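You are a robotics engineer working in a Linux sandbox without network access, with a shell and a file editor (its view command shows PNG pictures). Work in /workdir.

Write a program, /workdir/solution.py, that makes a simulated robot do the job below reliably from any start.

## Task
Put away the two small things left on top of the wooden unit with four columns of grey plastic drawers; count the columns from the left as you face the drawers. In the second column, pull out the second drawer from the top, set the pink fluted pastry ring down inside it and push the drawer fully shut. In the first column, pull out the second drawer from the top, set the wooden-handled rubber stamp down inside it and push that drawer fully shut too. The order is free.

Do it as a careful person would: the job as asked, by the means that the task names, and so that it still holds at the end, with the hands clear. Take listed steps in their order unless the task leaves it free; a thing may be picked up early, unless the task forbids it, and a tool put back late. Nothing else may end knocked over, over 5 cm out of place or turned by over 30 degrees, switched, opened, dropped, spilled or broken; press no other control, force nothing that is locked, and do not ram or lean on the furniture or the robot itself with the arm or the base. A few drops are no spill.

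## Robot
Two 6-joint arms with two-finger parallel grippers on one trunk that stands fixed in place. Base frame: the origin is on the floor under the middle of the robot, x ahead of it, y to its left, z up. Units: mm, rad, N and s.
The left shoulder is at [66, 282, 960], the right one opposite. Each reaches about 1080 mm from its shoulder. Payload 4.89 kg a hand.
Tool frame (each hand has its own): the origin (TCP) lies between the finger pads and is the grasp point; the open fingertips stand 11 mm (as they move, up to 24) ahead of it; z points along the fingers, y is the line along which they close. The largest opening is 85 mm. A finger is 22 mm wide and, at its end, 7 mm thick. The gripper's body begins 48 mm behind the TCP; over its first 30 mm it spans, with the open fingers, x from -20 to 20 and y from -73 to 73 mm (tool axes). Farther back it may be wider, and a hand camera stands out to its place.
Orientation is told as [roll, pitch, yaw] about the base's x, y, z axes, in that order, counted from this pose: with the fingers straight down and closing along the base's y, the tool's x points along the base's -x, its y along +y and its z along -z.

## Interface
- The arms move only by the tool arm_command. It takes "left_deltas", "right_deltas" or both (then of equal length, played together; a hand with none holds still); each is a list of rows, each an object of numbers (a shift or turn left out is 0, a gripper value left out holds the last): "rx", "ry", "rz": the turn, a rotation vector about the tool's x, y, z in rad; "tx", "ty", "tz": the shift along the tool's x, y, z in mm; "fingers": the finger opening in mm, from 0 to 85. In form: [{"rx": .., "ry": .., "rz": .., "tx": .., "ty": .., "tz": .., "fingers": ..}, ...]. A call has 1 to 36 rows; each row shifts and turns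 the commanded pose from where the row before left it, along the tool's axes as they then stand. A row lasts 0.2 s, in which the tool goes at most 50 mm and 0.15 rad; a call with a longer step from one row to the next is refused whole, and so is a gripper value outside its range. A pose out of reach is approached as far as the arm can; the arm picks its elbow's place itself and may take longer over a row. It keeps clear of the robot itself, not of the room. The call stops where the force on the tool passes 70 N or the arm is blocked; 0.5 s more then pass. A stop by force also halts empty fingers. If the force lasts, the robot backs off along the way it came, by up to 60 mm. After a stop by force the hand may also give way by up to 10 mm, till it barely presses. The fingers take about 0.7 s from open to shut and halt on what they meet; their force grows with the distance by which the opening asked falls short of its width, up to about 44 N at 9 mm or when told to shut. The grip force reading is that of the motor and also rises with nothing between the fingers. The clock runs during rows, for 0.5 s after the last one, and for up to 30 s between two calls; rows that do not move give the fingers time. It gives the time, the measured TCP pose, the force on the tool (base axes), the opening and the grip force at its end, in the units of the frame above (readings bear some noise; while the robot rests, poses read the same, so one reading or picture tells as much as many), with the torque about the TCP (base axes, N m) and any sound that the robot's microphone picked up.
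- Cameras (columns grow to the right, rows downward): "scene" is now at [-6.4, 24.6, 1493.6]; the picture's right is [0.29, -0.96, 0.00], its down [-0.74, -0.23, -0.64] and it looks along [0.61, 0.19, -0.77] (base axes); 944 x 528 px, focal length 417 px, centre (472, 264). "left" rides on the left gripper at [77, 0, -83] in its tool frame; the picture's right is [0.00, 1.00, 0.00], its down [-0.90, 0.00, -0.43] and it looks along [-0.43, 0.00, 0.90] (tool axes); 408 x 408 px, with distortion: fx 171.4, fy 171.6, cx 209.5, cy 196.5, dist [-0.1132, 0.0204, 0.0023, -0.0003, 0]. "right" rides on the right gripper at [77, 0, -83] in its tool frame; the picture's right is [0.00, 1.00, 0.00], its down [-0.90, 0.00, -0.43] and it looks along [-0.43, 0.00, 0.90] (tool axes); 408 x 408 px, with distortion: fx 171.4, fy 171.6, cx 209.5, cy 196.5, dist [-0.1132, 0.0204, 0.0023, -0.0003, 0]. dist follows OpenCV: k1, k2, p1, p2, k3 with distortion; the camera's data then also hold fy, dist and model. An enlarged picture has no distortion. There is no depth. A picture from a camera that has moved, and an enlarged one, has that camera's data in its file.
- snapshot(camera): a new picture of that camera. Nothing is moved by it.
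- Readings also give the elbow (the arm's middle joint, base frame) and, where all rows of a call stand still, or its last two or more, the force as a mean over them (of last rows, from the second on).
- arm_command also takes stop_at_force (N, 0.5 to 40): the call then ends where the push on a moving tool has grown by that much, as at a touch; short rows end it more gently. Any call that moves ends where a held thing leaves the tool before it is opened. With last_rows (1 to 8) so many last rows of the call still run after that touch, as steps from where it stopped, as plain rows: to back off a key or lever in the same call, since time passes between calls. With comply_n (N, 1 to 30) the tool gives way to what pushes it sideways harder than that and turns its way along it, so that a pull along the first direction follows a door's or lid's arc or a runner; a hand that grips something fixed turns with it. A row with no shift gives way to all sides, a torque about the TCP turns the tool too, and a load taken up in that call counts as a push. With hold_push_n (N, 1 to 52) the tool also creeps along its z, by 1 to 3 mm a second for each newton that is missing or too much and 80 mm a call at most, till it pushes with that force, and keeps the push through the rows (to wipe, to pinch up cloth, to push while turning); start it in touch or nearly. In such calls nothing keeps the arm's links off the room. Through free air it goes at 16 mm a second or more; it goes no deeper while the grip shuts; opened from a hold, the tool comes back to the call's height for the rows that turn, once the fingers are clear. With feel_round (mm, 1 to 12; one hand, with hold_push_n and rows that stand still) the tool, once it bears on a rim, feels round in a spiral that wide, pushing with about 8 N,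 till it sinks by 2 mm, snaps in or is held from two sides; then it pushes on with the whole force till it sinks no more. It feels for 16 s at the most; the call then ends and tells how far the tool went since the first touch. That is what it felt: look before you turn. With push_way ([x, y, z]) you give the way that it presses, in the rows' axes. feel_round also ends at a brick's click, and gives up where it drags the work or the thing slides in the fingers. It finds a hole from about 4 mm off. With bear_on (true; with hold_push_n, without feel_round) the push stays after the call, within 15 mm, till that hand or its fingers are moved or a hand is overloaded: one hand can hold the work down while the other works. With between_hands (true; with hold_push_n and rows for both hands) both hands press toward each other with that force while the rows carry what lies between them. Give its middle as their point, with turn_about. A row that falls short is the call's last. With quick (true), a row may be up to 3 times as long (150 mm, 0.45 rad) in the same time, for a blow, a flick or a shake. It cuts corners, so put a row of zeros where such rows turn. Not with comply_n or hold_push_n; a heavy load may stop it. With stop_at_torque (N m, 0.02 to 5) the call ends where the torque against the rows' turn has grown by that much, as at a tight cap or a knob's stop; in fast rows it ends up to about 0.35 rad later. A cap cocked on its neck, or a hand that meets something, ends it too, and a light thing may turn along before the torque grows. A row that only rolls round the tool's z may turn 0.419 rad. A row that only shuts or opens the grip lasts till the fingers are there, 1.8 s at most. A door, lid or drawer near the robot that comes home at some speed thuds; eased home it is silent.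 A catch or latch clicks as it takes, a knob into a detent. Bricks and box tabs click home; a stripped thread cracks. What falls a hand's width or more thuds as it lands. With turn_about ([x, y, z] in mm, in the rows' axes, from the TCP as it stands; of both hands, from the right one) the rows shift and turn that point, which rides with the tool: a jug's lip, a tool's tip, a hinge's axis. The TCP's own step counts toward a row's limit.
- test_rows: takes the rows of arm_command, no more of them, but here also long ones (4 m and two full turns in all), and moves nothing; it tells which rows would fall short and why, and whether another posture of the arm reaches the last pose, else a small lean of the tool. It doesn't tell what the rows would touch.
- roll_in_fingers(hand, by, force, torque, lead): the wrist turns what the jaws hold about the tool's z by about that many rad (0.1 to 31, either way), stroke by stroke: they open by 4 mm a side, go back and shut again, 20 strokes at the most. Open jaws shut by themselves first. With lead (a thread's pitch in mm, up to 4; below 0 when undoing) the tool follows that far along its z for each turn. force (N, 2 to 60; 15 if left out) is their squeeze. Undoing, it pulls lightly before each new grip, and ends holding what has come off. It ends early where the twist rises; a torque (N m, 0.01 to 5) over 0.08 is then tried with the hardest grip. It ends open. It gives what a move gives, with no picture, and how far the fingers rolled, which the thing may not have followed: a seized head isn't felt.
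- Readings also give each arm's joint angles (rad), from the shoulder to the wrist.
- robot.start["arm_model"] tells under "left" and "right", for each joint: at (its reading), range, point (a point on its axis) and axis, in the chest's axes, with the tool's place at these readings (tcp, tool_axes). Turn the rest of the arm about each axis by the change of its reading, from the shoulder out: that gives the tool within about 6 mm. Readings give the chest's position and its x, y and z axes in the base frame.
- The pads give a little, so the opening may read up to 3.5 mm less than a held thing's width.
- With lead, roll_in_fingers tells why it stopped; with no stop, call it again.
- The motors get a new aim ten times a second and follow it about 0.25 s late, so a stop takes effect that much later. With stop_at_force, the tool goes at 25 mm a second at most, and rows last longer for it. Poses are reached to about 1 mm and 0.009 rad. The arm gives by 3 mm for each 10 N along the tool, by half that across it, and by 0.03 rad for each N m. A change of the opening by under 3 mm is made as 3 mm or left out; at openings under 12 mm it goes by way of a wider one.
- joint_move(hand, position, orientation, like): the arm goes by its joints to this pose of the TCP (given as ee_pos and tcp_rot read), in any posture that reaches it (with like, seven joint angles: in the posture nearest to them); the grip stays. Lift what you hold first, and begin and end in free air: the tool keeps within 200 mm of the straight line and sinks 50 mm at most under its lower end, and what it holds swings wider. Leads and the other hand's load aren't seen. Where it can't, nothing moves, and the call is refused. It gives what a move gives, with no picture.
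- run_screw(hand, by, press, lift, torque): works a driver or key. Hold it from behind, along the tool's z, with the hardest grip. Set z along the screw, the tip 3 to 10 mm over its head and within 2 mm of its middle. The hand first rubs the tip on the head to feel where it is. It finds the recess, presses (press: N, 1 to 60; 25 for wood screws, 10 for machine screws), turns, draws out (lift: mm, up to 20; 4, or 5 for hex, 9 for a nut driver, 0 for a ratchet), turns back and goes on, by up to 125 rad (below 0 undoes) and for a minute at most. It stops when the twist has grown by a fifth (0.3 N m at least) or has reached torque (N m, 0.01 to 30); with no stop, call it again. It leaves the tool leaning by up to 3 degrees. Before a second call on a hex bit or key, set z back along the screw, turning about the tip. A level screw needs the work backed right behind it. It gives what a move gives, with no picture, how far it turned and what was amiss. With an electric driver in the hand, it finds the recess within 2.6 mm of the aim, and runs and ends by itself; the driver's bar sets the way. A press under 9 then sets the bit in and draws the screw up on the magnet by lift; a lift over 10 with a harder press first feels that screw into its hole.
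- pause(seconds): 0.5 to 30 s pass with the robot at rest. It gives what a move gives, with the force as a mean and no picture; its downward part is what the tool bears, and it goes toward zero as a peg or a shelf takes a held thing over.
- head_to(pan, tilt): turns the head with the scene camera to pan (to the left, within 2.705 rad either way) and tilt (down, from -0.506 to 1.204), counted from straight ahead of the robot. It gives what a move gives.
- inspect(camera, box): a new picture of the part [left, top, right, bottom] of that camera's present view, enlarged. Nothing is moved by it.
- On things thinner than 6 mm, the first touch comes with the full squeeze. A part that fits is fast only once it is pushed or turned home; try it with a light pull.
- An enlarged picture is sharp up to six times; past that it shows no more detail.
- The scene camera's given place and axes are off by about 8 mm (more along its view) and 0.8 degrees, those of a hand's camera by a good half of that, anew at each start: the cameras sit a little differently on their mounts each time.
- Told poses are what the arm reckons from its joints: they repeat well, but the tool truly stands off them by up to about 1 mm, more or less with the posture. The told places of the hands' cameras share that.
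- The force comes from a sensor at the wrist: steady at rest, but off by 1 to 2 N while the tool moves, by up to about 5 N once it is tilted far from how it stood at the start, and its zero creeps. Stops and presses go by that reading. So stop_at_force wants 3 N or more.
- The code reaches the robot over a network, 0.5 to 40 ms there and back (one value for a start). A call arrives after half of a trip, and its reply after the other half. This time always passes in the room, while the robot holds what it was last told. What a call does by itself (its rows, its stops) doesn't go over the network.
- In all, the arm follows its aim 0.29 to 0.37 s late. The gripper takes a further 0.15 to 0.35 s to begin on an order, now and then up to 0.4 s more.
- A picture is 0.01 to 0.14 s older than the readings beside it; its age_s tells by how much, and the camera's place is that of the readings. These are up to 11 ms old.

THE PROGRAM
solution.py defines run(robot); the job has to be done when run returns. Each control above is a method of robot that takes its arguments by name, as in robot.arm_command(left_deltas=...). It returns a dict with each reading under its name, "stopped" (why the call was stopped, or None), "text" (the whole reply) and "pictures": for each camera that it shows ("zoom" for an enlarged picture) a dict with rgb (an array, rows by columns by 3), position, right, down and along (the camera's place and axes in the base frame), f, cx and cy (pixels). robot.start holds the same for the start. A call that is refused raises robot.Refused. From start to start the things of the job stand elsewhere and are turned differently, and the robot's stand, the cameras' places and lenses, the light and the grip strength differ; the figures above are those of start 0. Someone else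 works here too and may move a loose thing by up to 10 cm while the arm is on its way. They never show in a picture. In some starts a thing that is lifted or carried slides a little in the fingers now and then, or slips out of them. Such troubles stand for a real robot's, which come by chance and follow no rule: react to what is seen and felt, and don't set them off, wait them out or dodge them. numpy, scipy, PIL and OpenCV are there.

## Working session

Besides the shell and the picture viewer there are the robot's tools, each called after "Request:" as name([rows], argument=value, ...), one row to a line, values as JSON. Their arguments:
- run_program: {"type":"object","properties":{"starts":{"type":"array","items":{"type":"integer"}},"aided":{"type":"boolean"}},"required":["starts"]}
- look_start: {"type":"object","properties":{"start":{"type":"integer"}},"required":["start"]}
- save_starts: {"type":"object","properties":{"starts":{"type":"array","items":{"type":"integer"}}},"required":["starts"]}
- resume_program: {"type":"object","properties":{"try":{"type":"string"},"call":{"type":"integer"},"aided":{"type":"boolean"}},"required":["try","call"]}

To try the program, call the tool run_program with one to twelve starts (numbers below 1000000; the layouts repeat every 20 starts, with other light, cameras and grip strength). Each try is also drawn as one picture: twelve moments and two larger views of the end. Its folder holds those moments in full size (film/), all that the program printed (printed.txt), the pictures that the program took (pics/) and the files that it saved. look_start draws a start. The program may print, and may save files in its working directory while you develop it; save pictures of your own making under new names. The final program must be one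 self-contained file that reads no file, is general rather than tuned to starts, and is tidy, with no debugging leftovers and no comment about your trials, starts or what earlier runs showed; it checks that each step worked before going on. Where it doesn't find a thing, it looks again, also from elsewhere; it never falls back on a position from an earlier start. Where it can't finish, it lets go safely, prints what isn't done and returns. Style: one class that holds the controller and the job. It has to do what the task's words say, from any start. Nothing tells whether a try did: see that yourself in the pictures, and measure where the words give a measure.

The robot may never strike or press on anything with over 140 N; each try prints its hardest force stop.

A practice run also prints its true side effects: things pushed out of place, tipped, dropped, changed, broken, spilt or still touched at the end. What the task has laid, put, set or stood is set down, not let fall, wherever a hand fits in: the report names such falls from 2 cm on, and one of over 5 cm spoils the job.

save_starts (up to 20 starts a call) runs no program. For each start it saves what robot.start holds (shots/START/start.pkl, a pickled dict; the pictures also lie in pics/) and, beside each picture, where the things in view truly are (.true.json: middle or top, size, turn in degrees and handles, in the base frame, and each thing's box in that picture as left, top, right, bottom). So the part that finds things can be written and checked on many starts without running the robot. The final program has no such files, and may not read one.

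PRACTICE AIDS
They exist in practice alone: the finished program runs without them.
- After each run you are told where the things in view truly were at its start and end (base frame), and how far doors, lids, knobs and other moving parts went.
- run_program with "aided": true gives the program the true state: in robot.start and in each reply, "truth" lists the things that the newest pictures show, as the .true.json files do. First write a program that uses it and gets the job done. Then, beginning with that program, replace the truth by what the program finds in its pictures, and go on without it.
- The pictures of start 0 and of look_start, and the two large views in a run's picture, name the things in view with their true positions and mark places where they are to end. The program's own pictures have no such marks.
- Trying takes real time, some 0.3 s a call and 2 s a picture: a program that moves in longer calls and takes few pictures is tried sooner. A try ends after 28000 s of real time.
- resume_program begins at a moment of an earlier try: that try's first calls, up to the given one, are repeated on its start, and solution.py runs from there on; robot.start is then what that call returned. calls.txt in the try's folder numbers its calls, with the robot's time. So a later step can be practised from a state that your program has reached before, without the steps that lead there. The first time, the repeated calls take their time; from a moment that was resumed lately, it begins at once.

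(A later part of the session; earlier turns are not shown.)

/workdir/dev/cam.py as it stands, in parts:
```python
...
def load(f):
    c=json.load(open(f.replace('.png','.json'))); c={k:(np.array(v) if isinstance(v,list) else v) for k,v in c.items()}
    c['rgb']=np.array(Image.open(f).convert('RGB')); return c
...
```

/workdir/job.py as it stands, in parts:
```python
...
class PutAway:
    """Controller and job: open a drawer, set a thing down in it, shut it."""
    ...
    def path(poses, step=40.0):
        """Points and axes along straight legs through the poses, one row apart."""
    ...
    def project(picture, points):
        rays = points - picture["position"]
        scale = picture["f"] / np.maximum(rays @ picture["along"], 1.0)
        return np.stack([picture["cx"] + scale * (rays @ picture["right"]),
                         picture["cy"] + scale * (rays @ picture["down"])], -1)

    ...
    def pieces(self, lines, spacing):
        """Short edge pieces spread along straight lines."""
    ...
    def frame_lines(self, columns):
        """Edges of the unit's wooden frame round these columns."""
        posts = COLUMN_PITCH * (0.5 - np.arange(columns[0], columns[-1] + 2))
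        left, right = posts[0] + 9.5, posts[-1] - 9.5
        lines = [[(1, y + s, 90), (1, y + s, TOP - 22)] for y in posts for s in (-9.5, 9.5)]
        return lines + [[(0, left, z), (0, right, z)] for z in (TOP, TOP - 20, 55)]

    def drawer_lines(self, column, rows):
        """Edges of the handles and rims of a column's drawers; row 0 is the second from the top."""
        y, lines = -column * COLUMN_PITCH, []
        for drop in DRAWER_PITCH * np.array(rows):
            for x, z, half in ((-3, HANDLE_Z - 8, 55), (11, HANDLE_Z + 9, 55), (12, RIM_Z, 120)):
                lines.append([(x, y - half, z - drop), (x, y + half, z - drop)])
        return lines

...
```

```bash
cd /workdir && cat -n job.py | sed -n 380,760p
```

```text
   380	        shift, match = self.fit_edges(picture, model, rough, [3, 3, 3], (5, 3, 2))
   381	        self.lens_shift[hand] = self.lens_shift[hand] + shift
   382	        return match
   383	
   384	    def frame_lines(self, columns):
   385	        """Edges of the unit's wooden frame round these columns."""
   386	        posts = COLUMN_PITCH * (0.5 - np.arange(columns[0], columns[-1] + 2))
   387	        left, right = posts[0] + 9.5, posts[-1] - 9.5
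   388	        lines = [[(1, y + s, 90), (1, y + s, TOP - 22)] for y in posts for s in (-9.5, 9.5)]
   389	        return lines + [[(0, left, z), (0, right, z)] for z in (TOP, TOP - 20, 55)]
   390	
   391	    def drawer_lines(self, column, rows):
   392	        """Edges of the handles and rims of a column's drawers; row 0 is the second from the top."""
   393	        y, lines = -column * COLUMN_PITCH, []
   394	        for drop in DRAWER_PITCH * np.array(rows):
   395	            for x, z, half in ((-3, HANDLE_Z - 8, 55), (11, HANDLE_Z + 9, 55), (12, RIM_Z, 120)):
   396	                lines.append([(x, y - half, z - drop), (x, y + half, z - drop)])
   397	        return lines
   398	
   399	    def spot_unit(self, picture):
   400	        """The unit's full pose in a picture of the head camera, and how sure that is."""
   401	        colours = self.log_colours(picture, 1.5)
   402	        warmth = colours[..., 0] - colours[..., 2]
   403	        middles = -COLUMN_PITCH * np.arange(4)
   404	        posts = COLUMN_PITCH * (0.5 - np.arange(5))
   405	        heights, along = np.linspace(130, 620, 6), np.linspace(RIGHT_END + 20, LEFT_END - 20, 30)
   406	        wood = np.r_[self.grid([0], posts, heights), self.grid([5, 30], along, [TOP]), self.grid([0], along, [70])]
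   407	        grey = np.r_[self.grid([5], (middles[:, None] + [-115, 0, 115]).ravel(), heights),
   408	                     self.grid([0], along, [650]), self.grid([0], [LEFT_END + 70], heights)]
   409	        places = self.grid(np.arange(500, 1101, 15), np.arange(-100, 701, 12), np.radians(np.arange(-24, 25, 2)))
   410	        contrast = np.concatenate([
   411	            self.sample(warmth, self.project(picture, self.placed(wood, part))).mean(-1)
   412	            - self.sample(warmth, self.project(picture, self.placed(grey, part))).mean(-1)
   413	            for part in np.array_split(self.standing(places), 20)])
   414	        corners = [(0, LEFT_END, TOP), (DEPTH, LEFT_END, TOP), (DEPTH, RIGHT_END, TOP), (0, RIGHT_END, TOP)]
   415	        ends = self.pieces(self.frame_lines(range(4)) + list(zip(corners, corners[1:])), 20)
   416	        return self.fit_edges(picture, lambda pose: self.placed(ends, pose), self.standing(places[contrast.argmax()]),
   417	                              [15, 15, 10, 0.015, 0.015, 0.03], (8, 5, 3, 2, 1.5))
   418	
   419	    def spot_column(self, picture, column):
   420	        """The unit's place from a close picture of one column, and how sure that is."""
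   421	        ends = self.pieces(self.frame_lines([column]) + self.drawer_lines(column, (-1, 0, 1)), 8)
   422	
   423	        def model(place):
   424	            return self.placed(ends, self.standing(place))
   425	
   426	        steps = np.arange(-45, 46, 3)
   427	        places = self.grid(steps, steps, np.radians([-1.5, 0, 1.5]))
   428	        rough = places[self.rate_edges(picture, model, places, 1.5).argmax()]
   429	        return self.fit_edges(picture, model, rough, [5, 5, 0.02], (5, 3, 2))
   430	
   431	    def spot_stack(self, picture):
   432	        """Place of the black letter trays, the one tall thing on the unit's top."""
   433	        light = self.log_colours(picture, 1.0).max(-1)
   434	        top = self.grid([20, DEPTH], [RIGHT_END + 50, LEFT_END - 50], [TOP, TOP + STACK_SIZE[2]])
   435	        region = np.zeros(light.shape, np.uint8)
   436	        cv2.fillConvexPoly(region, cv2.convexHull(self.project(picture, top).astype(np.int32)), 1)
   437	        dark = (light < np.percentile(light[region > 0], 70) - 0.8) & (region > 0)
   438	        corners = self.grid(*np.outer(STACK_SIZE / 2, [-1, 1]))
   439	        for blob in self.blobs(dark):
   440	            place, misfit = self.fit_blob(picture, blob, corners, TOP + STACK_SIZE[2] / 2)
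   441	            if misfit < 20:
   442	                return place
   443	        return None
   444	
   445	    def spot_ring(self, picture, level, places):
   446	        """The ring on a surface at this level: (match, its middle, its axis)."""
   447	        red, green, blue = np.moveaxis(self.log_colours(picture, 1.0), -1, 0)
   448	        pink = ((red + blue) / 2 - green > 0.12) & (red - green > 0.12) & (red > np.log(55))
   449	        angles = np.linspace(0, 2 * np.pi, 36, endpoint=False)
   450	        rims = np.array([(RING_RADIUS * np.cos(a), RING_RADIUS * np.sin(a), s * RING_HEIGHT / 2)
   451	                         for a in angles for s in (-1, 1)])
   452	        best = (0.0, None, None)
   453	        for blob, on_edge in product(self.blobs(pink), (False, True)):
   454	            height = level + (RING_RADIUS if on_edge else RING_HEIGHT / 2)
   455	            (x, y, yaw), misfit = self.fit_blob(picture, blob, rims[:, ::-1] if on_edge else rims, height)
   456	            match = 1 / (1 + misfit / 2)
   457	            if match > best[0] and np.linalg.norm(places - [x, y], axis=1).min() < 25:
   458	                axis = np.array([np.cos(yaw), np.sin(yaw), 0]) if on_edge else UP
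   459	                best = (match, np.array([x, y, height]), axis)
   460	        return best
   461	
   462	    def handle_edges(self, picture, knob, axis):
   463	        """Outline of the stamp's handle, whose axis runs from the knob towards the block."""
   464	        sight = self.unit_vector(knob - picture["position"])
   465	        across = axis - sight * (axis * sight).sum(-1, keepdims=True)
   466	        shown = np.linalg.norm(across, axis=-1, keepdims=True)
   467	        taper = np.arccos(0.32 / np.maximum(shown, 0.32))
   468	        flank = np.linspace(5, 22, 4)
   469	        neck = np.linspace(29, 38, 3)
   470	        angles = np.concatenate([taper + (2 * np.pi - 2 * taper) * np.linspace(0, 1, 20),
   471	                                 taper * np.repeat([1, -1], 4), 0 * taper + np.repeat([1.57, -1.57], 3)], -1)
   472	        offsets = np.r_[np.zeros(20), flank, flank, neck, neck]
   473	        radii = np.maximum(KNOB_RADIUS - 0.32 * offsets, 7 + 0.07 * (offsets - 26))
   474	        first = self.unit_vector(across)[..., None, :]
   475	        second = np.cross(sight[..., None, :], first)
   476	        cos, sin = np.cos(angles)[..., None], np.sin(angles)[..., None]
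   477	        points = knob[..., None, :] + offsets[:, None] * axis[..., None, :] + radii[:, None] * (cos * first + sin * second)
   478	        ends = np.stack([points, points + cos * second - sin * first], -2)
   479	        return ends.reshape(ends.shape[:-3] + (-1, 3))
   480	
   481	    def spot_stamp(self, picture, level, places):
   482	        """The stamp on a surface at this level: (match, its knob, the axis from there)."""
   483	        colours = self.log_colours(picture, 2.0)
   484	        wooden = ((colours[..., 0] - colours[..., 2] > 0.25) & (colours[..., 1] - colours[..., 2] > 0.08)
   485	                  & (colours[..., 0] > np.log(60))).astype(np.float32)
   486	        best = (0.0, None, None)
   487	        for height, rise in ((KNOB_HEIGHT, -np.pi / 2), (KNOB_RADIUS, 0.0), (KNOB_RADIUS, 0.33)):
   488	            def knob_and_axis(values):
   489	                x, y, yaw = np.moveaxis(values, -1, 0)
   490	                return (np.stack([x, y, 0 * x + level + height], -1),
   491	                        np.stack([np.cos(yaw) * np.cos(rise), np.sin(yaw) * np.cos(rise), 0 * x + np.sin(rise)], -1))
   492	
   493	            def model(values):
   494	                return self.handle_edges(picture, *knob_and_axis(values))
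   495	
   496	            knobs = np.c_[places, np.full(len(places), level + height)]
   497	            spots = places[self.sample(wooden, self.project(picture, knobs)) > 0.5]
   498	            if not len(spots):
   499	                continue
   500	            size = picture["f"] / np.linalg.norm(knobs.mean(0) - picture["position"])
   501	            blur = max(1.0, 1.2 * size)
   502	            candidates = np.c_[spots, np.zeros(len(spots))]
   503	            rating = self.rate_edges(picture, model, candidates, blur)
   504	            if rise >= 0:
   505	                yaws = np.radians(np.arange(0, 360, 15))
   506	                spots = spots[np.argsort(-rating)[:300]]
   507	                candidates = np.c_[np.repeat(spots, len(yaws), 0), np.tile(yaws, len(spots))]
   508	                rating = self.rate_edges(picture, model, candidates, blur)
   509	            for rough in candidates[np.argsort(-rating)[:3]]:
   510	                values, match = self.fit_edges(picture, model, rough, [3, 3, 0.2], (3 * size, 2 * size, 1.5))
   511	                if match > best[0]:
   512	                    best = (match, *knob_and_axis(values))
   513	        return best
   514	
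   515	    def spot(self, thing, picture):
   516	        """The best sighting of the thing on the unit's top or in an open drawer, or None."""
   517	        surfaces = [(TOP, self.grid(np.arange(-5, DEPTH, 3), np.arange(RIGHT_END, LEFT_END, 3)))]
   518	        for column, out in self.opened.items():
   519	            across = np.arange(-140, 141, 3) - column * COLUMN_PITCH
   520	            surfaces.append((DRAWER_FLOOR, self.grid(np.arange(25 - out, 100, 3), across)))
   521	        find, least = (self.spot_ring, 0.4) if thing == "ring" else (self.spot_stamp, 0.42)
   522	        best = None
   523	        for level, places in surfaces:
   524	            pixels = self.project(picture, np.c_[places, np.full(len(places), level + 30)])
   525	            places = places[((pixels > 0) & (pixels < picture["rgb"].shape[1::-1])).all(1)]
   526	            match, point, axis = find(picture, level, places) if len(places) else (0, None, None)
   527	            if match > least:
   528	                least, best = match, {"point": point, "axis": axis, "level": level, "match": match}
   529	        return best
   530	
   531	    def survey(self):
   532	        """Find the unit and the letter trays with the head camera, both arms out of its way."""
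   533	        for hand in SIDE:
   534	            point, axes = self.pose(hand)
   535	            self.go(hand, (np.minimum(point, [480, np.inf, np.inf]), axes), self.rest_pose(hand))
   536	        height, width = self.robot.start["pictures"]["scene"]["rgb"].shape[:2]
   537	        for pan, tilt in ((0.0, 0.8), (0.25, 0.7), (-0.25, 0.9)):
   538	            self.state = self.robot.head_to(pan=pan, tilt=tilt)
   539	            pose, match = self.spot_unit(self.look("scene", (0, 0, width, height)))
   540	            if match > 0.3:
   541	                break
   542	        else:
   543	            raise RuntimeError("the drawer unit was not found")
   544	        self.head_frame = self.shifted(self.head_frame, pose)
   545	        self.frame = self.shifted(self.frame, self.standing(pose[[0, 1, 5]]))
   546	        self.overview = self.look("scene", (0, 0, width, height))
   547	        self.stack = self.spot_stack(self.overview)
   548	
   549	    def views(self, hand, column):
   550	        """Pictures of the top and of the open drawer: the head camera's first, then the hand's."""
   551	        self.travel(hand, self.rest_pose(hand))
   552	        middle = -column * COLUMN_PITCH
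   553	        strips = sorted(np.arange(-20, RIGHT_END, -480), key=lambda y: abs(y - middle))
   554	        regions = [self.grid([-10, DEPTH], [y - 260, y + 260], [TOP, TOP + 80]) for y in strips]
   555	        regions.insert(1, self.grid([-300, 20], [middle - 170, middle + 170], [DRAWER_FLOOR, RIM_Z]))
   556	        limit = self.overview["rgb"].shape[1::-1]
   557	        for region in regions:
   558	            pixels = np.clip(self.project(self.overview, region), 0, limit)
   559	            if np.ptp(pixels, axis=0).min() > 20:
   560	                yield self.look("scene", [*pixels.min(0), *pixels.max(0)])
   561	        for x, y, z, lean in ((-90, 0, 700, 5), (-60, 0, 900, 20), (-90, -220, 900, 20), (-90, 120, 980, 30)):
   562	            pose = (np.array([x, middle + y, z], float), self.facing(lean))
   563	            if self.clearance(hand, *pose, self.width(hand)).min() > 5:
   564	                self.travel(hand, pose)
   565	                yield self.look_ahead(hand, 140, lower=-30)
   566	
   567	    def search(self, thing, hand, column):
   568	        for picture in self.views(hand, column):
   569	            seen = self.spot(thing, picture)
   570	            if seen:
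   571	                return seen
   572	        raise RuntimeError(f"the {thing} was not found")
   573	
   574	    # ------------------------------------------------------------------ the drawers
   575	
   576	    def settle_frame(self, hand, column):
   577	        """Make the unit's place exact with a close look at the column."""
   578	        y = -column * COLUMN_PITCH
   579	        for point in ((-120, y, 680), (-140, y - 30 * SIDE[hand], 720)):
   580	            self.travel(hand, (np.array(point, float), self.facing(45)))
   581	            place, match = self.spot_column(self.look_ahead(hand, 150, lower=-20), column)
   582	            if match > 0.3:
   583	                self.frame = self.shifted(self.frame, self.standing(place))
   584	                return
   585	        raise RuntimeError("the drawers were not made out from close by")
   586	
   587	    def pull(self, hand, column, out, widths):
   588	        """Close the fingers on the drawer's front and draw it out that far."""
   589	        if not widths[0] < self.grip(hand, 0) < widths[1]:
   590	            return False
   591	        start, axes = self.pose(hand)
   592	        before = self.opened.get(column, 0)
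   593	        stopped = self.drive(hand, (start - [out - before, 0, 0], axes), step=15)
   594	        self.opened[column] = before + start[0] - self.pose(hand)[0][0]
   595	        return not stopped and widths[0] < self.width(hand) < widths[1]
   596	
   597	    def pushing_pose(self, column, out):
   598	        """The shut fingertips on the handle of a drawer that is this far out."""
   599	        axes = self.facing(np.interp(out, [80, 160], [38, 14]))
   600	        corner = np.array([HANDLE_X - out, -column * COLUMN_PITCH, HANDLE_Z])
   601	        return corner - axes @ [-11, 0, 24], axes
   602	
   603	    def open_drawer(self, hand, column):
   604	        """Pinch handle and rim for the first part of the way, then hold the front from above."""
   605	        y = -column * COLUMN_PITCH
   606	        flat, steep = self.facing(62, 90 * SIDE[hand]), self.facing(10, 90 * SIDE[hand])
   607	        pinch, hold = np.array([-9, y, 553.0]), np.array([4.5, y, 556.0])
   608	        out = 240
   609	        while out > 160 and min(self.clearance(hand, hold - [out, 0, 0], steep, 56).min(),
   610	                                self.clearance(hand, *self.pushing_pose(column, out + 25), 0).min()) < 5:
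   611	            out -= 10
   612	        self.grip(hand, 48)
   613	        self.settle_frame(hand, column)
   614	        self.travel(hand, (pinch - 60 * flat[:, 2], flat))
   615	        self.go(hand, (pinch - 25 * flat[:, 2], flat))
   616	        self.drive(hand, (pinch, flat), step=5, stop_at_force=8)
   617	        done = self.pull(hand, column, 90, (29, 38))
   618	        self.grip(hand, 56 if done else 48)
   619	        if done:
   620	            self.go(hand, (hold - [self.opened[column], 0, 0], steep))
   621	            done = self.pull(hand, column, out, (12, 26))
   622	            self.grip(hand, 56)
   623	        self.back_off(hand, 70)
   624	        return done
   625	
   626	    def shut_drawer(self, hand, column):
   627	        """Push the drawer with the fingertips until it meets its stop; true if that is at home."""
   628	        out = self.opened[column]
   629	        self.grip(hand, 0)
   630	        point, axes = self.pushing_pose(column, out + 25)
   631	        self.travel(hand, (point + 70 * UP, axes))
   632	        self.go(hand, (point, axes), step=10, stop_at_force=10)
   633	        self.drive(hand, *[self.pushing_pose(column, o) for o in (160, 80, 25) if o < out], step=12)
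   634	        stopped = self.drive(hand, self.pushing_pose(column, -12), step=3, stop_at_force=10)
   635	        left = self.pushing_pose(column, 0)[0][0] - self.pose(hand)[0][0]
   636	        self.back_off(hand, 60)
   637	        if stopped and left < 4:
   638	            del self.opened[column]
   639	            return True
   640	        self.opened[column] = max(left, 0)
   641	        return False
   642	
   643	    # ------------------------------------------------------------------ the things
   644	
   645	    def route(self, seen, column, axes, spot):
   646	        """Tool points from taking the thing to setting it down, over the top or the drawer all along."""
   647	        along = axes[..., 2]
   648	        point, level = seen["point"], seen["level"]
   649	        drop = 24 * abs(along[..., 2]) + 11 * abs(axes[..., 2, 0]) + 5
   650	        depth = np.maximum(4, (level + drop - point[2]) / abs(along[..., 2]))
   651	        y = -column * COLUMN_PITCH
   652	        way = [point[:2], (spot, y)]
   653	        if level == TOP:
   654	            edge = min(point[0], 20)
   655	            way[1:1] = [(edge, point[1]), (edge, np.clip(point[1], y - 90, y + 90))]
   656	        floor = point[2] - level + DRAWER_FLOOR
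   657	        places = [point, *[(*xy, point[2] + 25) for xy in way], (spot, y, floor)]
   658	        return np.array(places) - (depth[..., None] * along)[..., None, :]
   659	
   660	    def plan(self, thing, seen, hand, column):
   661	        """The hand's axes and the place in the drawer that leave the most room on the whole way."""
   662	        upright = abs(seen["axis"][2]) > 0.9
   663	        spins = (0, -25, 25) if thing == "stamp" and upright else (0,)
   664	        lean, spin, heading = self.grid(np.arange(-35, 56, 10), spins, np.arange(-135, 136, 10)).T
   665	        axes = self.facing(lean, spin, heading)
   666	        awkward = 0.3 * ((lean - 15) / 30) ** 2 + 0.1 * (heading / 90) ** 2 + 0.2 * abs(spin) / 25
   667	        if not upright:
   668	            awkward += 30 * (axes[:, :, 1] @ seen["axis"]) ** 2
   669	        best = (np.inf, None, None)
   670	        for spot in (-110, -90, -70):
   671	            stops = self.route(seen, column, axes, spot)
   672	            clear = HOVER * axes[:, None, :, 2]
   673	            stops = np.concatenate([stops[:, :1] - clear, stops, stops[:, -1:] - clear], 1)
   674	            points = np.concatenate([stops] + [stops[:, :-1] + s * np.diff(stops, axis=1) for s in (0.33, 0.67)], 1)
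   675	            room = self.clearance(hand, points, axes[:, None], OPENING[thing]).min(1)
   676	            cost = awkward + np.exp(-np.maximum(room, -50) / 10).sum(1) + 100 * (room.min(1) < -2)
   677	            if cost.min() < best[0]:
   678	                best = (cost.min(), axes[cost.argmin()], spot)
   679	        if best[0] > 100:
   680	            raise RuntimeError(f"the {hand} hand cannot get at the {thing}")
   681	        return best[1:]
   682	
   683	    def close_in(self, thing, seen, hand, column):
   684	        """Bring the hand over the thing until a look from there finds it in place."""
   685	        for _ in range(6):
   686	            axes, spot = self.plan(thing, seen, hand, column)
   687	            self.travel(hand, (self.route(seen, column, axes, spot)[0] - HOVER * axes[:, 2], axes))
   688	            now = self.spot(thing, self.look_ahead(hand, 110, lower=-20))
   689	            if now and np.linalg.norm(now["point"] - seen["point"]) < 10 and abs(now["axis"] @ seen["axis"]) > 0.95:
   690	                return axes, self.route(now, column, axes, spot)
   691	            seen = now or self.search(thing, hand, column)
   692	        raise RuntimeError(f"the {thing} was not found where it had been seen")
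   693	
   694	    def holds(self, thing, hand):
   695	        return abs(self.width(hand) - GRIP_WIDTH[thing]) < 9
   696	
   697	    def transfer(self, thing, seen, hand, column):
   698	        """Take the thing and set it down in the drawer; false if it was missed or lost."""
   699	        self.grip(hand, OPENING[thing])
   700	        axes, route = self.close_in(thing, seen, hand, column)
   701	        self.go(hand, (route[0] - 50 * axes[:, 2], axes), step=20)
   702	        done = not self.drive(hand, (route[0], axes), step=5, stop_at_force=5)
   703	        if done:
   704	            self.grip(hand, 0)
   705	            done = self.holds(thing, hand)
   706	        if done:
   707	            way = [*route[1:-1], route[-1] + 25 * UP]
   708	            done = not self.drive(hand, *[(point, axes) for point in way], step=20) and self.holds(thing, hand)
   709	        if done:
   710	            self.drive(hand, (route[-1] - 15 * UP, axes), step=3, stop_at_force=4)
   711	            done = self.holds(thing, hand)
   712	        self.grip(hand, OPENING[thing])
   713	        self.back_off(hand, HOVER)
   714	        return done
   715	
   716	    # ------------------------------------------------------------------ the job
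   717	
   718	    def put_away(self, thing, hand, column):
   719	        self.calibrate(hand)
   720	        seen = self.search(thing, hand, column)
   721	        if not any(self.open_drawer(hand, column) for _ in range(3)):
   722	            raise RuntimeError("the drawer did not open")
   723	        for _ in range(6):
   724	            done = self.transfer(thing, seen, hand, column)
   725	            seen = self.spot(thing, self.look_ahead(hand, 110, lower=-20)) or self.search(thing, hand, column)
   726	            if done and seen["level"] == DRAWER_FLOOR:
   727	                break
   728	        else:
   729	            raise RuntimeError(f"the {thing} could not be set down in its drawer")
   730	        if not any(self.shut_drawer(hand, column) for _ in range(3)):
   731	            raise RuntimeError("the drawer did not shut")
   732	        self.travel(hand, self.rest_pose(hand))
   733	
   734	    def run(self):
   735	        self.survey()
   736	        for job in self.JOBS:
   737	            self.put_away(*job)
   738	
   739	
   740	def run(robot):
   741	    PutAway(robot).run()
```

```bash
cd /workdir && cat dev/wrap.py; ls runs; ls runs/006_start0
```

```text
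import pickle, time, traceback
class Dev(PutAway):
    USE_TRUTH = True
    def __init__(self, robot):
        super().__init__(robot); self.log=[]; self.truth={}
        me=self
        class R:
            start=robot.start; Refused=robot.Refused
            def __getattr__(s,n):
                def f(**k):
                    r=getattr(robot,n)(**k); me.note(r)
                    if n=='arm_command':
                        h='left' if 'left_deltas' in k else 'right'
                        ax,o=me.frame
                        print(f"  {r['time']:.0f}s {h[0]} n{len(k[h+'_deltas'])}",((r[h+'_ee_pos']-o)@ax).round(1),'F',r[h+'_force'],'w',r[h+'_width'],(r['stopped'] or '')[:110],[l for l in r['text'].split('\n') if 'sound' in l.lower()] or '')
                    return r
                return f
        self.robot=R(); self.note(robot.start)
    def note(self,r):
        for t in r.get('truth',None) or []:
            if 'centre' in t: self.truth[t['name']]=t
    def origin(self):
        if 'first column fifth drawer' not in self.truth: return None
        t=self.truth['first column fifth drawer']; return np.array([t['handles'][0][0]+t['now'],t['handles'][0][1],0.0]).round(-1)*[1,0,0]+[0,t['handles'][0][1],0]
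    def look(self,camera,box):
        p=super().look(camera,box)
        self.log.append(dict(camera=camera,picture=p,frame=self.frame,head_frame=self.head_frame,lens={k:v.copy() for k,v in self.lens_shift.items()},state={k:v for k,v in self.state.items() if k not in('pictures','truth')},truth=dict(self.truth),origin=self.origin(),opened=dict(self.opened),why=[f.name for f in traceback.extract_stack()][-4:-1],stack=self.stack))
        return p
    def calibrate(self,hand,*a):
        m=super().calibrate(hand,*a); print('calibrate',hand,self.lens_shift[hand].round(1),m); return m
    def spot_unit(self,picture):
        pose,m=super().spot_unit(picture); print('unit',pose[:3].round(1),np.degrees(pose[3:]).round(2),round(m,2),'true',self.origin()); return pose,m
    def spot_stack(self,picture):
        r=super().spot_stack(picture); print('stack',None if r is None else (r*[1,1,57.3]).round(1))
        return np.array([203,-363,np.radians(-82)]) if self.USE_TRUTH else r
    def spot_column(self,picture,column):
        place,m=super().spot_column(picture,column)
        f=self.shifted(self.frame,self.standing(place)); print('column',column,f[1].round(1),np.degrees(f[0][1,0]).round(2),round(m,2),'true',self.origin())
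        if self.USE_TRUTH: self.frame=(np.eye(3),self.origin()); return np.zeros(3),1
        return place,m
    def spot(self,thing,picture):
        t0=time.process_time(); r=super().spot(thing,picture)
        t=self.truth.get({'ring':'fluted pastry cutter','stamp':'rubber stamp'}[thing]); tr=None
        if t and self.origin() is not None:
            p=np.array(t['handles'][0] if thing=='stamp' else t['centre'],float)-self.origin()+[0,0,thing=='stamp']
            tr=dict(point=p,axis=UP*(1 if thing=='ring' else -1),level=TOP if p[2]>700 else DRAWER_FLOOR,match=1)
        print('spot',thing,r and (r['point'].round(1),r['axis'].round(2),float(round(r['match'],2))),'true',tr and (tr['point'],t['tilt']),'cpu',round(time.process_time()-t0,1))
        return tr if self.USE_TRUTH else r
    def plan(self,*a):
        t0=time.process_time(); r=super().plan(*a); print('plan z',r[0][:,2].round(2),'y',r[0][:,1].round(2),r[1:],'cpu',round(time.process_time()-t0,1)); return r
def run(robot):
    np.set_printoptions(suppress=True)
    import sys
    out=sys.stdout; sys.stdout=open('trace.txt','w',buffering=1)
    d=Dev(robot)
    try: d.run()
    except Exception as e:
        traceback.print_exc(file=sys.stdout); print('FAILED',repr(e),file=out)
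    finally:
        sys.stdout=out
        pickle.dump(d.log,open('log.pkl','wb'))
002_start0
003_start0
004_start0
005_start0
006_start0
006_start1
006_start12
006_start18
006_start19
006_start2
006_start5
006_start9
calls.txt
film
film.png
log.pkl
pics
printed.txt
solution.py
trace.txt
```

```bash
cd /workdir && grep -hE "^(calib|unit|column|stack|spot)" runs/006_start*/trace.txt | sed 's/array//g' | cut -c1-190
```

```text
unit [795.1 279.2  -5. ] [-0.28 -0.21  0.28] 0.71 true [770. 278.   0.]
stack [ 203.6 -365.6   97.5]
calibrate right [-3.   0.2 18.6] 0.5740529917502708
spot ring (([  45.7, -570. ,  727. ]), ([0., 0., 1.]), 0.8) true (([  50., -568.,  727.]), 0) cpu 0.1
column 1 [790.  283.4   0. ] -2.72 0.47 true [770. 278.   0.]
spot ring (([  51.6, -567.4,  727. ]), ([0., 0., 1.]), 0.85) true (([  50., -568.,  727.]), 0) cpu 0.1
spot ring (([ -67.6, -334.8,  507. ]), ([0., 0., 1.]), 0.73) true (([ -70., -335.,  507.]), 0) cpu 0.1
calibrate left [ 4.3  3.3 -1.8] 0.6436062811370488
spot stamp (([ 47.6,  23.3, 774. ]), ([ 0.,  0., -1.]), 0.77) true (([ 53.,  25., 774.]), 0) cpu 1.0
column 0 [773.8 280.3   0. ] 0.15 0.53 true [770. 278.   0.]
spot stamp (([ 52.2,  25. , 774. ]), ([ 0.,  0., -1.]), 0.62) true (([ 53.,  25., 774.]), 0) cpu 1.0
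spot stamp (([-69.9,   0.7, 554. ]), ([ 0.,  0., -1.]), 0.67) true (([-69.,   0., 554.]), 0) cpu 0.4
unit [784.1 324.5   9.9] [-0.46 -0.46  0.15] 0.69 true [770. 328.   0.]
stack [ 203.6 -366.2   96.8]
calibrate right [ 2.5 -2.2  5.3] 0.6346339477383984
spot ring (([  45. , -570.5,  727. ]), ([0., 0., 1.]), 0.85) true (([  50., -568.,  727.]), 0) cpu 0.1
column 1 [793.6 337.9   0. ] -3.52 0.46 true [770. 328.   0.]
spot ring (([  50. , -567.6,  727. ]), ([0., 0., 1.]), 0.82) true (([  50., -568.,  727.]), 0) cpu 0.1
spot ring (([ -69.7, -333.7,  507. ]), ([0., 0., 1.]), 0.67) true (([ -70., -335.,  507.]), 0) cpu 0.1
calibrate left [-6.6  2.6 10.2] 0.6567884059793457
spot stamp (([ 41.1, -58.1, 774. ]), ([ 0.,  0., -1.]), 0.82) true (([ 47., -56., 774.]), 0) cpu 1.1
column 0 [786.5 332.2   0. ] 1.8 0.44 true [770. 328.   0.]
spot stamp (([ 45. , -56.6, 774. ]), ([ 0.,  0., -1.]), 0.75) true (([ 47., -56., 774.]), 0) cpu 1.0
spot stamp (([-72.3,  -0.4, 554. ]), ([ 0.,  0., -1.]), 0.72) true (([-71.,   0., 554.]), 0) cpu 0.5
unit [858.1 308.6 -20.8] [-0.61  0.94  0.32] 0.7 true [870. 328.   0.]
stack [ 205.2 -366.2   97.3]
calibrate right [-1.4  0.6 -0.9] 0.6341260112515863
spot ring (([  44.7, -570.5,  727. ]), ([0., 0., 1.]), 0.81) true (([  50., -568.,  727.]), 0) cpu 0.1
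column 1 [899.3 338.6   0. ] -4.73 0.48 true [870. 328.   0.]
spot ring (([  49. , -567.5,  727. ]), ([0., 0., 1.]), 0.72) true (([  50., -568.,  727.]), 0) cpu 0.1
spot ring (([ -68.9, -333.1,  507. ]), ([0., 0., 1.]), 0.58) true (([ -69., -334.,  507.]), 0) cpu 0.1
calibrate left [ 0.5 -1.4  3.5] 0.625300440226308
spot stamp (([  77.6, -129.7,  774. ]), ([ 0.,  0., -1.]), 0.67) true (([  84., -128.,  774.]), 0) cpu 1.1
column 0 [874.1 327.2   0. ] 0.11 0.52 true [870. 328.   0.]
spot stamp (([  84. , -127.4,  774. ]), ([ 0.,  0., -1.]), 0.59) true (([  84., -128.,  774.]), 0) cpu 0.9
spot stamp (([-90.6,   0.1, 554. ]), ([ 0.,  0., -1.]), 0.72) true (([-90.,   0., 554.]), 0) cpu 0.4
unit [826.5 256.9   9.5] [-0.56  0.08 -0.85] 0.69 true [820. 278.   0.]
stack [ 204.  -365.7   97. ]
calibrate right [-5.9 -2.3  5.8] 0.6302793245749889
spot ring (([  45.3, -570.2,  727. ]), ([0., 0., 1.]), 0.87) true (([  50., -568.,  727.]), 0) cpu 0.1
column 1 [828.3 285.2   0. ] 1.4 0.46 true [820. 278.   0.]
spot ring (([  50.1, -569.7,  727. ]), ([0., 0., 1.]), 0.84) true (([  50., -568.,  727.]), 0) cpu 0.1
spot ring (([ -69.3, -335.2,  507. ]), ([0., 0., 1.]), 0.74) true (([ -70., -334.,  507.]), 0) cpu 0.1
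calibrate left [ 0.4 -1.8 -0.6] 0.7073392417582317
spot stamp (([ 192.4, -119.5,  774. ]), ([ 0.,  0., -1.]), 0.73) true (([ 198., -117.,  774.]), 0) cpu 1.1
column 0 [825.1 277.8   0. ] -0.1 0.54 true [820. 278.   0.]
spot stamp (([ 198.3, -116.7,  774. ]), ([ 0.,  0., -1.]), 0.7) true (([ 198., -117.,  774.]), 0) cpu 0.5
spot stamp (([-69.6,  -0.4, 554. ]), ([ 0.,  0., -1.]), 0.76) true (([-69.,   0., 554.]), 0) cpu 0.4
unit [690.1 214.9   7. ] [-0.35 -0.52 -0.81] 0.68 true [670. 228.   0.]
stack [ 203.9 -364.3   96.8]
calibrate right [-4.6  4.8  6.7] 0.6220713031593118
spot ring (([  46.4, -570. ,  727. ]), ([0., 0., 1.]), 0.85) true (([  50., -568.,  727.]), 0) cpu 0.1
column 1 [688.6 234.9   0. ] -2.71 0.48 true [670. 228.   0.]
spot ring (([  49.6, -567.3,  727. ]), ([0., 0., 1.]), 0.84) true (([  50., -568.,  727.]), 0) cpu 0.1
spot ring (([ -68.9, -334.7,  507. ]), ([0., 0., 1.]), 0.69) true (([ -69., -336.,  507.]), 0) cpu 0.1
calibrate left [2.7 4.8 3.8] 0.6722453735277824
spot stamp (([ 42.9, -66.7, 774. ]), ([ 0.,  0., -1.]), 0.76) true (([ 47., -65., 774.]), 0) cpu 1.0
column 0 [675.  226.5   0. ] -0.63 0.54 true [670. 228.   0.]
spot stamp (([ 47. , -65.9, 774. ]), ([ 0.,  0., -1.]), 0.76) true (([ 47., -65., 774.]), 0) cpu 0.9
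spot stamp (([-70.2,  -0.9, 554. ]), ([ 0.,  0., -1.]), 0.75) true (([-70.,   0., 554.]), 0) cpu 0.4
unit [746.  174.4 -14.2] [-0.28  0.97  0.18] 0.69 true [770. 178.   0.]
stack [ 204.5 -365.6   97. ]
calibrate right [-1.   1.  -2.3] 0.6967080262800003
spot ring (([  45.6, -570.9,  727. ]), ([0., 0., 1.]), 0.85) true (([  50., -568.,  727.]), 0) cpu 0.1
column 1 [779.5 181.9   0. ] -0.38 0.48 true [770. 178.   0.]
spot ring (([  51.1, -567.2,  727. ]), ([0., 0., 1.]), 0.8) true (([  50., -568.,  727.]), 0) cpu 0.1
spot ring (([ -68.9, -333.7,  507. ]), ([0., 0., 1.]), 0.76) true (([ -70., -335.,  507.]), 0) cpu 0.1
calibrate left [-0.8  4.  -3.6] 0.7053874830878761
spot stamp (([ 225.5, -109.8,  774. ]), ([ 0.,  0., -1.]), 0.62) true (([ 230., -107.,  774.]), 0) cpu 1.0
column 0 [773.3 179.2   0. ] -0.35 0.57 true [770. 178.   0.]
spot stamp (([ 229.3, -106.2,  774. ]), ([ 0.,  0., -1.]), 0.69) true (([ 230., -107.,  774.]), 0) cpu 0.5
spot stamp (([-71.4,  -0.5, 554. ]), ([ 0.,  0., -1.]), 0.7) true (([-70.,  -1., 554.]), 0) cpu 0.4
unit [809.1 287.2   2.9] [ 0.43 -1.07 -1.13] 0.6 true [770. 278.   0.]
stack [ 202.1 -363.5   97.5]
calibrate right [-0.3 -0.4  3.1] 0.6627712021362026
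spot ring (([  46.1, -572.3,  727. ]), ([0., 0., 1.]), 0.87) true (([  50., -568.,  727.]), 0) cpu 0.1
column 1 [787.3 284.7   0. ] -2.33 0.42 true [770. 278.   0.]
spot ring (([  49.7, -568.5,  727. ]), ([0., 0., 1.]), 0.82) true (([  50., -568.,  727.]), 0) cpu 0.1
spot ring (([ -69.2, -333.7,  507. ]), ([0., 0., 1.]), 0.64) true (([ -69., -334.,  507.]), 0) cpu 0.1
calibrate left [-0.6 -2.1  1.9] 0.6705366169095096
spot stamp (([ 239.8, -129.2,  774. ]), ([ 0.,  0., -1.]), 0.65) true (([ 244., -132.,  774.]), 0) cpu 1.1
column 0 [775.6 278.2   0. ] -0.04 0.52 true [770. 278.   0.]
spot stamp (([ 242.8, -130.8,  774. ]), ([ 0.,  0., -1.]), 0.69) true (([ 244., -132.,  774.]), 0) cpu 0.5
spot stamp (([-69.9,   4. , 554. ]), ([ 0.,  0., -1.]), 0.73) true (([-70.,   3., 554.]), 0) cpu 0.4
unit [742.5 357.  -10.3] [-0.89 -1.17 -1.38] 0.56 true [720. 378.   0.]
stack [ 202.1 -372.5   96.9]
calibrate right [-2.7  2.7  6.4] 0.6188190626397575
spot ring (([  44.8, -580. ,  727. ]), ([0., 0., 1.]), 0.91) true (([  50., -568.,  727.]), 0) cpu 0.1
column 1 [742.2 386.8   0. ] -3.55 0.52 true [720. 378.   0.]
spot ring (([  50.5, -568. ,  727. ]), ([0., 0., 1.]), 0.78) true (([  50., -568.,  727.]), 0) cpu 0.1
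spot ring (([ -68.4, -333.8,  507. ]), ([0., 0., 1.]), 0.68) true (([ -69., -334.,  507.]), 0) cpu 0.1
calibrate left [-3.1  1.   3.4] 0.7313773338648678
spot stamp (([ 37.6,   5.5, 774. ]), ([ 0.,  0., -1.]), 0.83) true (([ 39.,   8., 774.]), 0) cpu 1.2
column 0 [725.1 380.    0. ] 0.26 0.5 true [720. 378.   0.]
spot stamp (([ 38.1,   8.3, 774. ]), ([ 0.,  0., -1.]), 0.67) true (([ 39.,   8., 774.]), 0) cpu 0.9
spot stamp (([-70.8,   1. , 554. ]), ([ 0.,  0., -1.]), 0.64) true (([-71.,   1., 554.]), 0) cpu 0.4
```

```bash
cd /workdir && cat > dev/col.py <<'EOF'
import sys,pickle,glob,numpy as np,cv2
sys.path.insert(0,'/workdir')
import importlib, job
from job import *
class Fake: start={}
def entries(pat='runs/006_start*',why='settle_frame'):
    for d in sorted(glob.glob(pat)):
        for e in pickle.load(open(d+'/log.pkl','rb')):
            if why in e['why']: yield d,e
def truepic(e):
    # picture in true unit frame
    p=dict(e['picture']); ax,o=e['frame'] if e['camera']!='scene' else e['head_frame']
    p['position']=ax@p['position']+o-e['origin']
    for n in('right','down','along'): p[n]=ax@p[n]
    return p
def draw(J,p,pts,sc=2,col=(255,0,0),im=None):
    if im is None: im=cv2.resize(p['rgb'],None,fx=sc,fy=sc,interpolation=cv2.INTER_CUBIC)
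    for u,v in J.project(p,pts): 
        if abs(u)<5000 and abs(v)<5000: cv2.circle(im,(int(round((u+.5)*sc-.5)),int(round((v+.5)*sc-.5))),1,col,-1)
    return im
if __name__=='__main__':
    J=PutAway(Fake); ims=[]
    for d,e in entries('runs/006_start1'):
        p=truepic(e); c=1 if e['camera']=='right' else 0
        print(p['rgb'].shape,p['position'],p['f'])
        ends=J.pieces(J.frame_lines([c])+J.drawer_lines(c,(-1,0,1)),8)[::2]
        ims.append(draw(J,p,ends,1))
    cv2.imwrite('/tmp/o.png',np.hstack(ims)[...,::-1])
EOF
python dev/col.py
```

```text
(408, 408, 3) [-215.33845363 -341.73826623  678.17124704] 195.6
(408, 408, 3) [-221.87650894    1.92909787  682.85338319] 195.6
```

View /tmp/o.png

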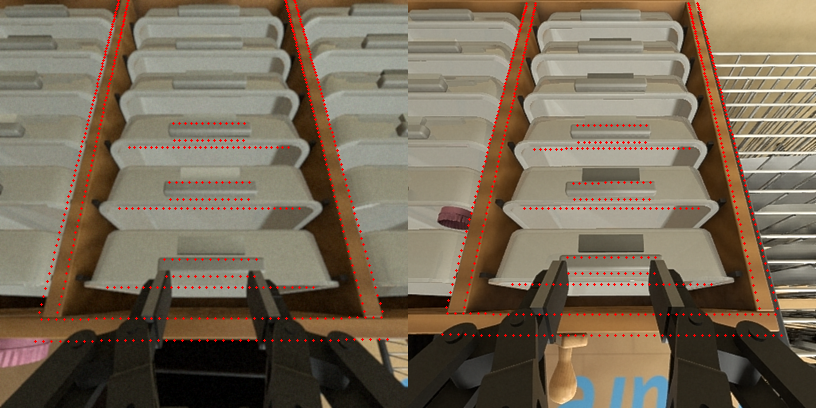

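```bash
cd /workdir && cat > /tmp/a.py <<'EOF'
import sys; sys.path.insert(0,'/workdir/dev')
from col import *
J=PutAway(Fake); ims=[]
for d,e in list(entries('runs/006_start2'))[:1]:
    p=truepic(e); c=1 if e['camera']=='right' else 0
    ends=J.pieces(J.frame_lines([c])+J.drawer_lines(c,(-1,0,1)),14)[::2]
    ims.append(draw(J,p,ends,3))
cv2.imwrite('/tmp/o.png',np.hstack(ims)[...,::-1])
EOF
python /tmp/a.py
```

```text
(no output)
```

View /tmp/o.png

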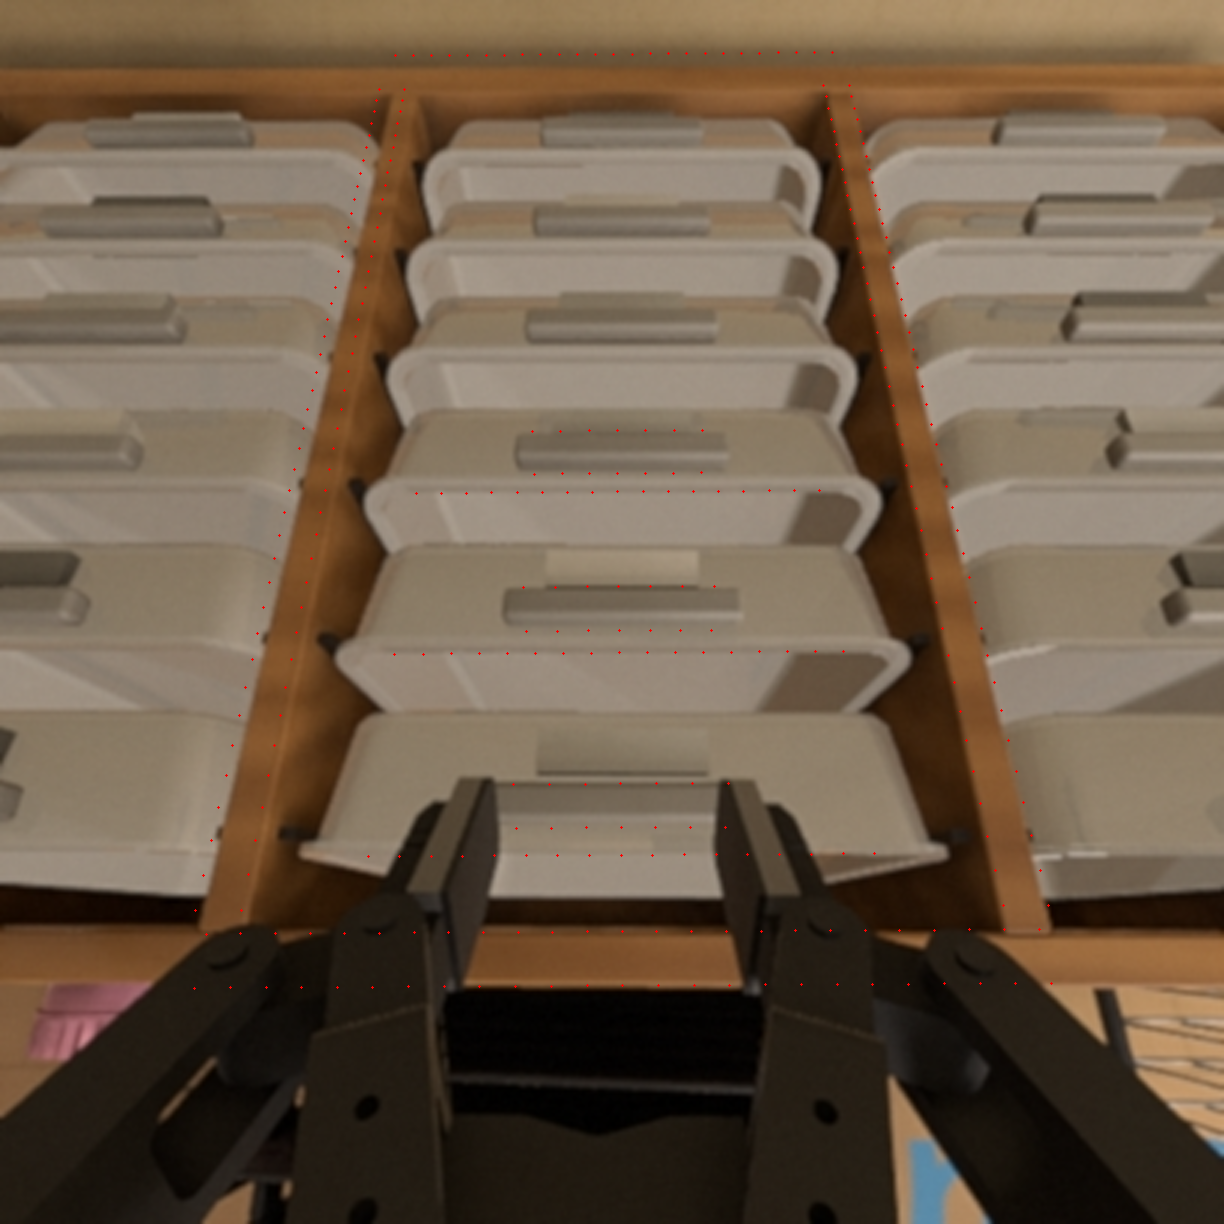

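```bash
cd /workdir && cat > /tmp/a.py <<'EOF'
import sys; sys.path.insert(0,'/workdir/dev')
from col import *
J=PutAway(Fake)
ys=np.arange(230,-560,-0.7); zs=np.arange(730,30,-0.7)
acc={}
for d,e in entries():
    p=truepic(e); c=1 if e['camera']=='right' else 0
    Y,Z=np.meshgrid(ys,zs); px=J.project(p,np.stack([0*Y,Y,Z],-1)).astype(np.float32)
    im=cv2.remap(p['rgb'],px[...,0],px[...,1],cv2.INTER_CUBIC)
    acc.setdefault(c,[]).append(im.astype(float))
out=np.where((ys>-167)[None,:,None],np.mean(acc[0],0),np.mean(acc[1],0)).astype(np.uint8)
out=np.ascontiguousarray(out)
for y in range(200,-551,-50):
    u=int((230-y)/.7); cv2.line(out,(u,0),(u,12),(255,255,0),1); cv2.putText(out,str(y),(u-14,26),0,.4,(255,255,0))
for z in range(50,730,50):
    v=int((730-z)/.7); cv2.line(out,(0,v),(12,v),(255,255,0),1); cv2.putText(out,str(z),(14,v+4),0,.4,(255,255,0))
cv2.imwrite('/tmp/o.png',out[...,::-1])
# edge profiles
for c in (0,1):
  for k,im in enumerate(acc[c]):
    w=np.log(im[...,0]+10)-np.log(im[...,2]+10); L=np.log(im.mean(-1)+10)
    res=[]
    for y0 in (167.5-335*c,-167.5-335*c):
        for zr in ((450,680),(120,350)):
            pr=w[(zs>zr[0])&(zs<zr[1])].mean(0); g=np.abs(np.gradient(pr)); m=abs(ys-y0)<22
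            if m.any(): res.append(round(float(ys[m][g[m].argmax()]),1))
    pr=w[:,abs(ys+335*c)<140].mean(1); g=np.abs(np.gradient(pr)); m=abs(zs-60)<18; res.append(round(float(zs[m][g[m].argmax()]),1))
    print(c,res)
EOF
python /tmp/a.py
```

```text
0 [177.5, 155.8, -171.1, -169.7, 60.1]
0 [153.0, 152.3, -174.6, -177.4, 77.6]
0 [153.7, 153.0, -173.9, -173.9, 58.0]
0 [174.0, 151.6, -173.9, -172.5, 66.4]
0 [172.6, 148.8, -175.3, -175.3, 53.1]
0 [175.4, 155.1, -173.9, -172.5, 42.6]
0 [153.0, 151.6, -172.5, -171.1, 61.5]
0 [177.5, 178.2, -171.1, -167.6, 49.6]
1 [-163.4, -165.5, -508.5, -509.2, 77.6]
1 [-160.6, -159.2, -505.7, -505.0, 77.6]
1 [-160.6, -159.2, -507.8, -505.7, 55.2]
1 [-162.7, -180.2, -509.9, -511.3, 75.5]
1 [-179.5, -178.8, -507.1, -507.8, 77.6]
1 [-179.5, -160.6, -506.4, -500.8, 73.4]
1 [-161.3, -159.2, -506.4, -507.8, 77.6]
1 [-160.6, -159.9, -507.8, -507.8, 77.6]
```

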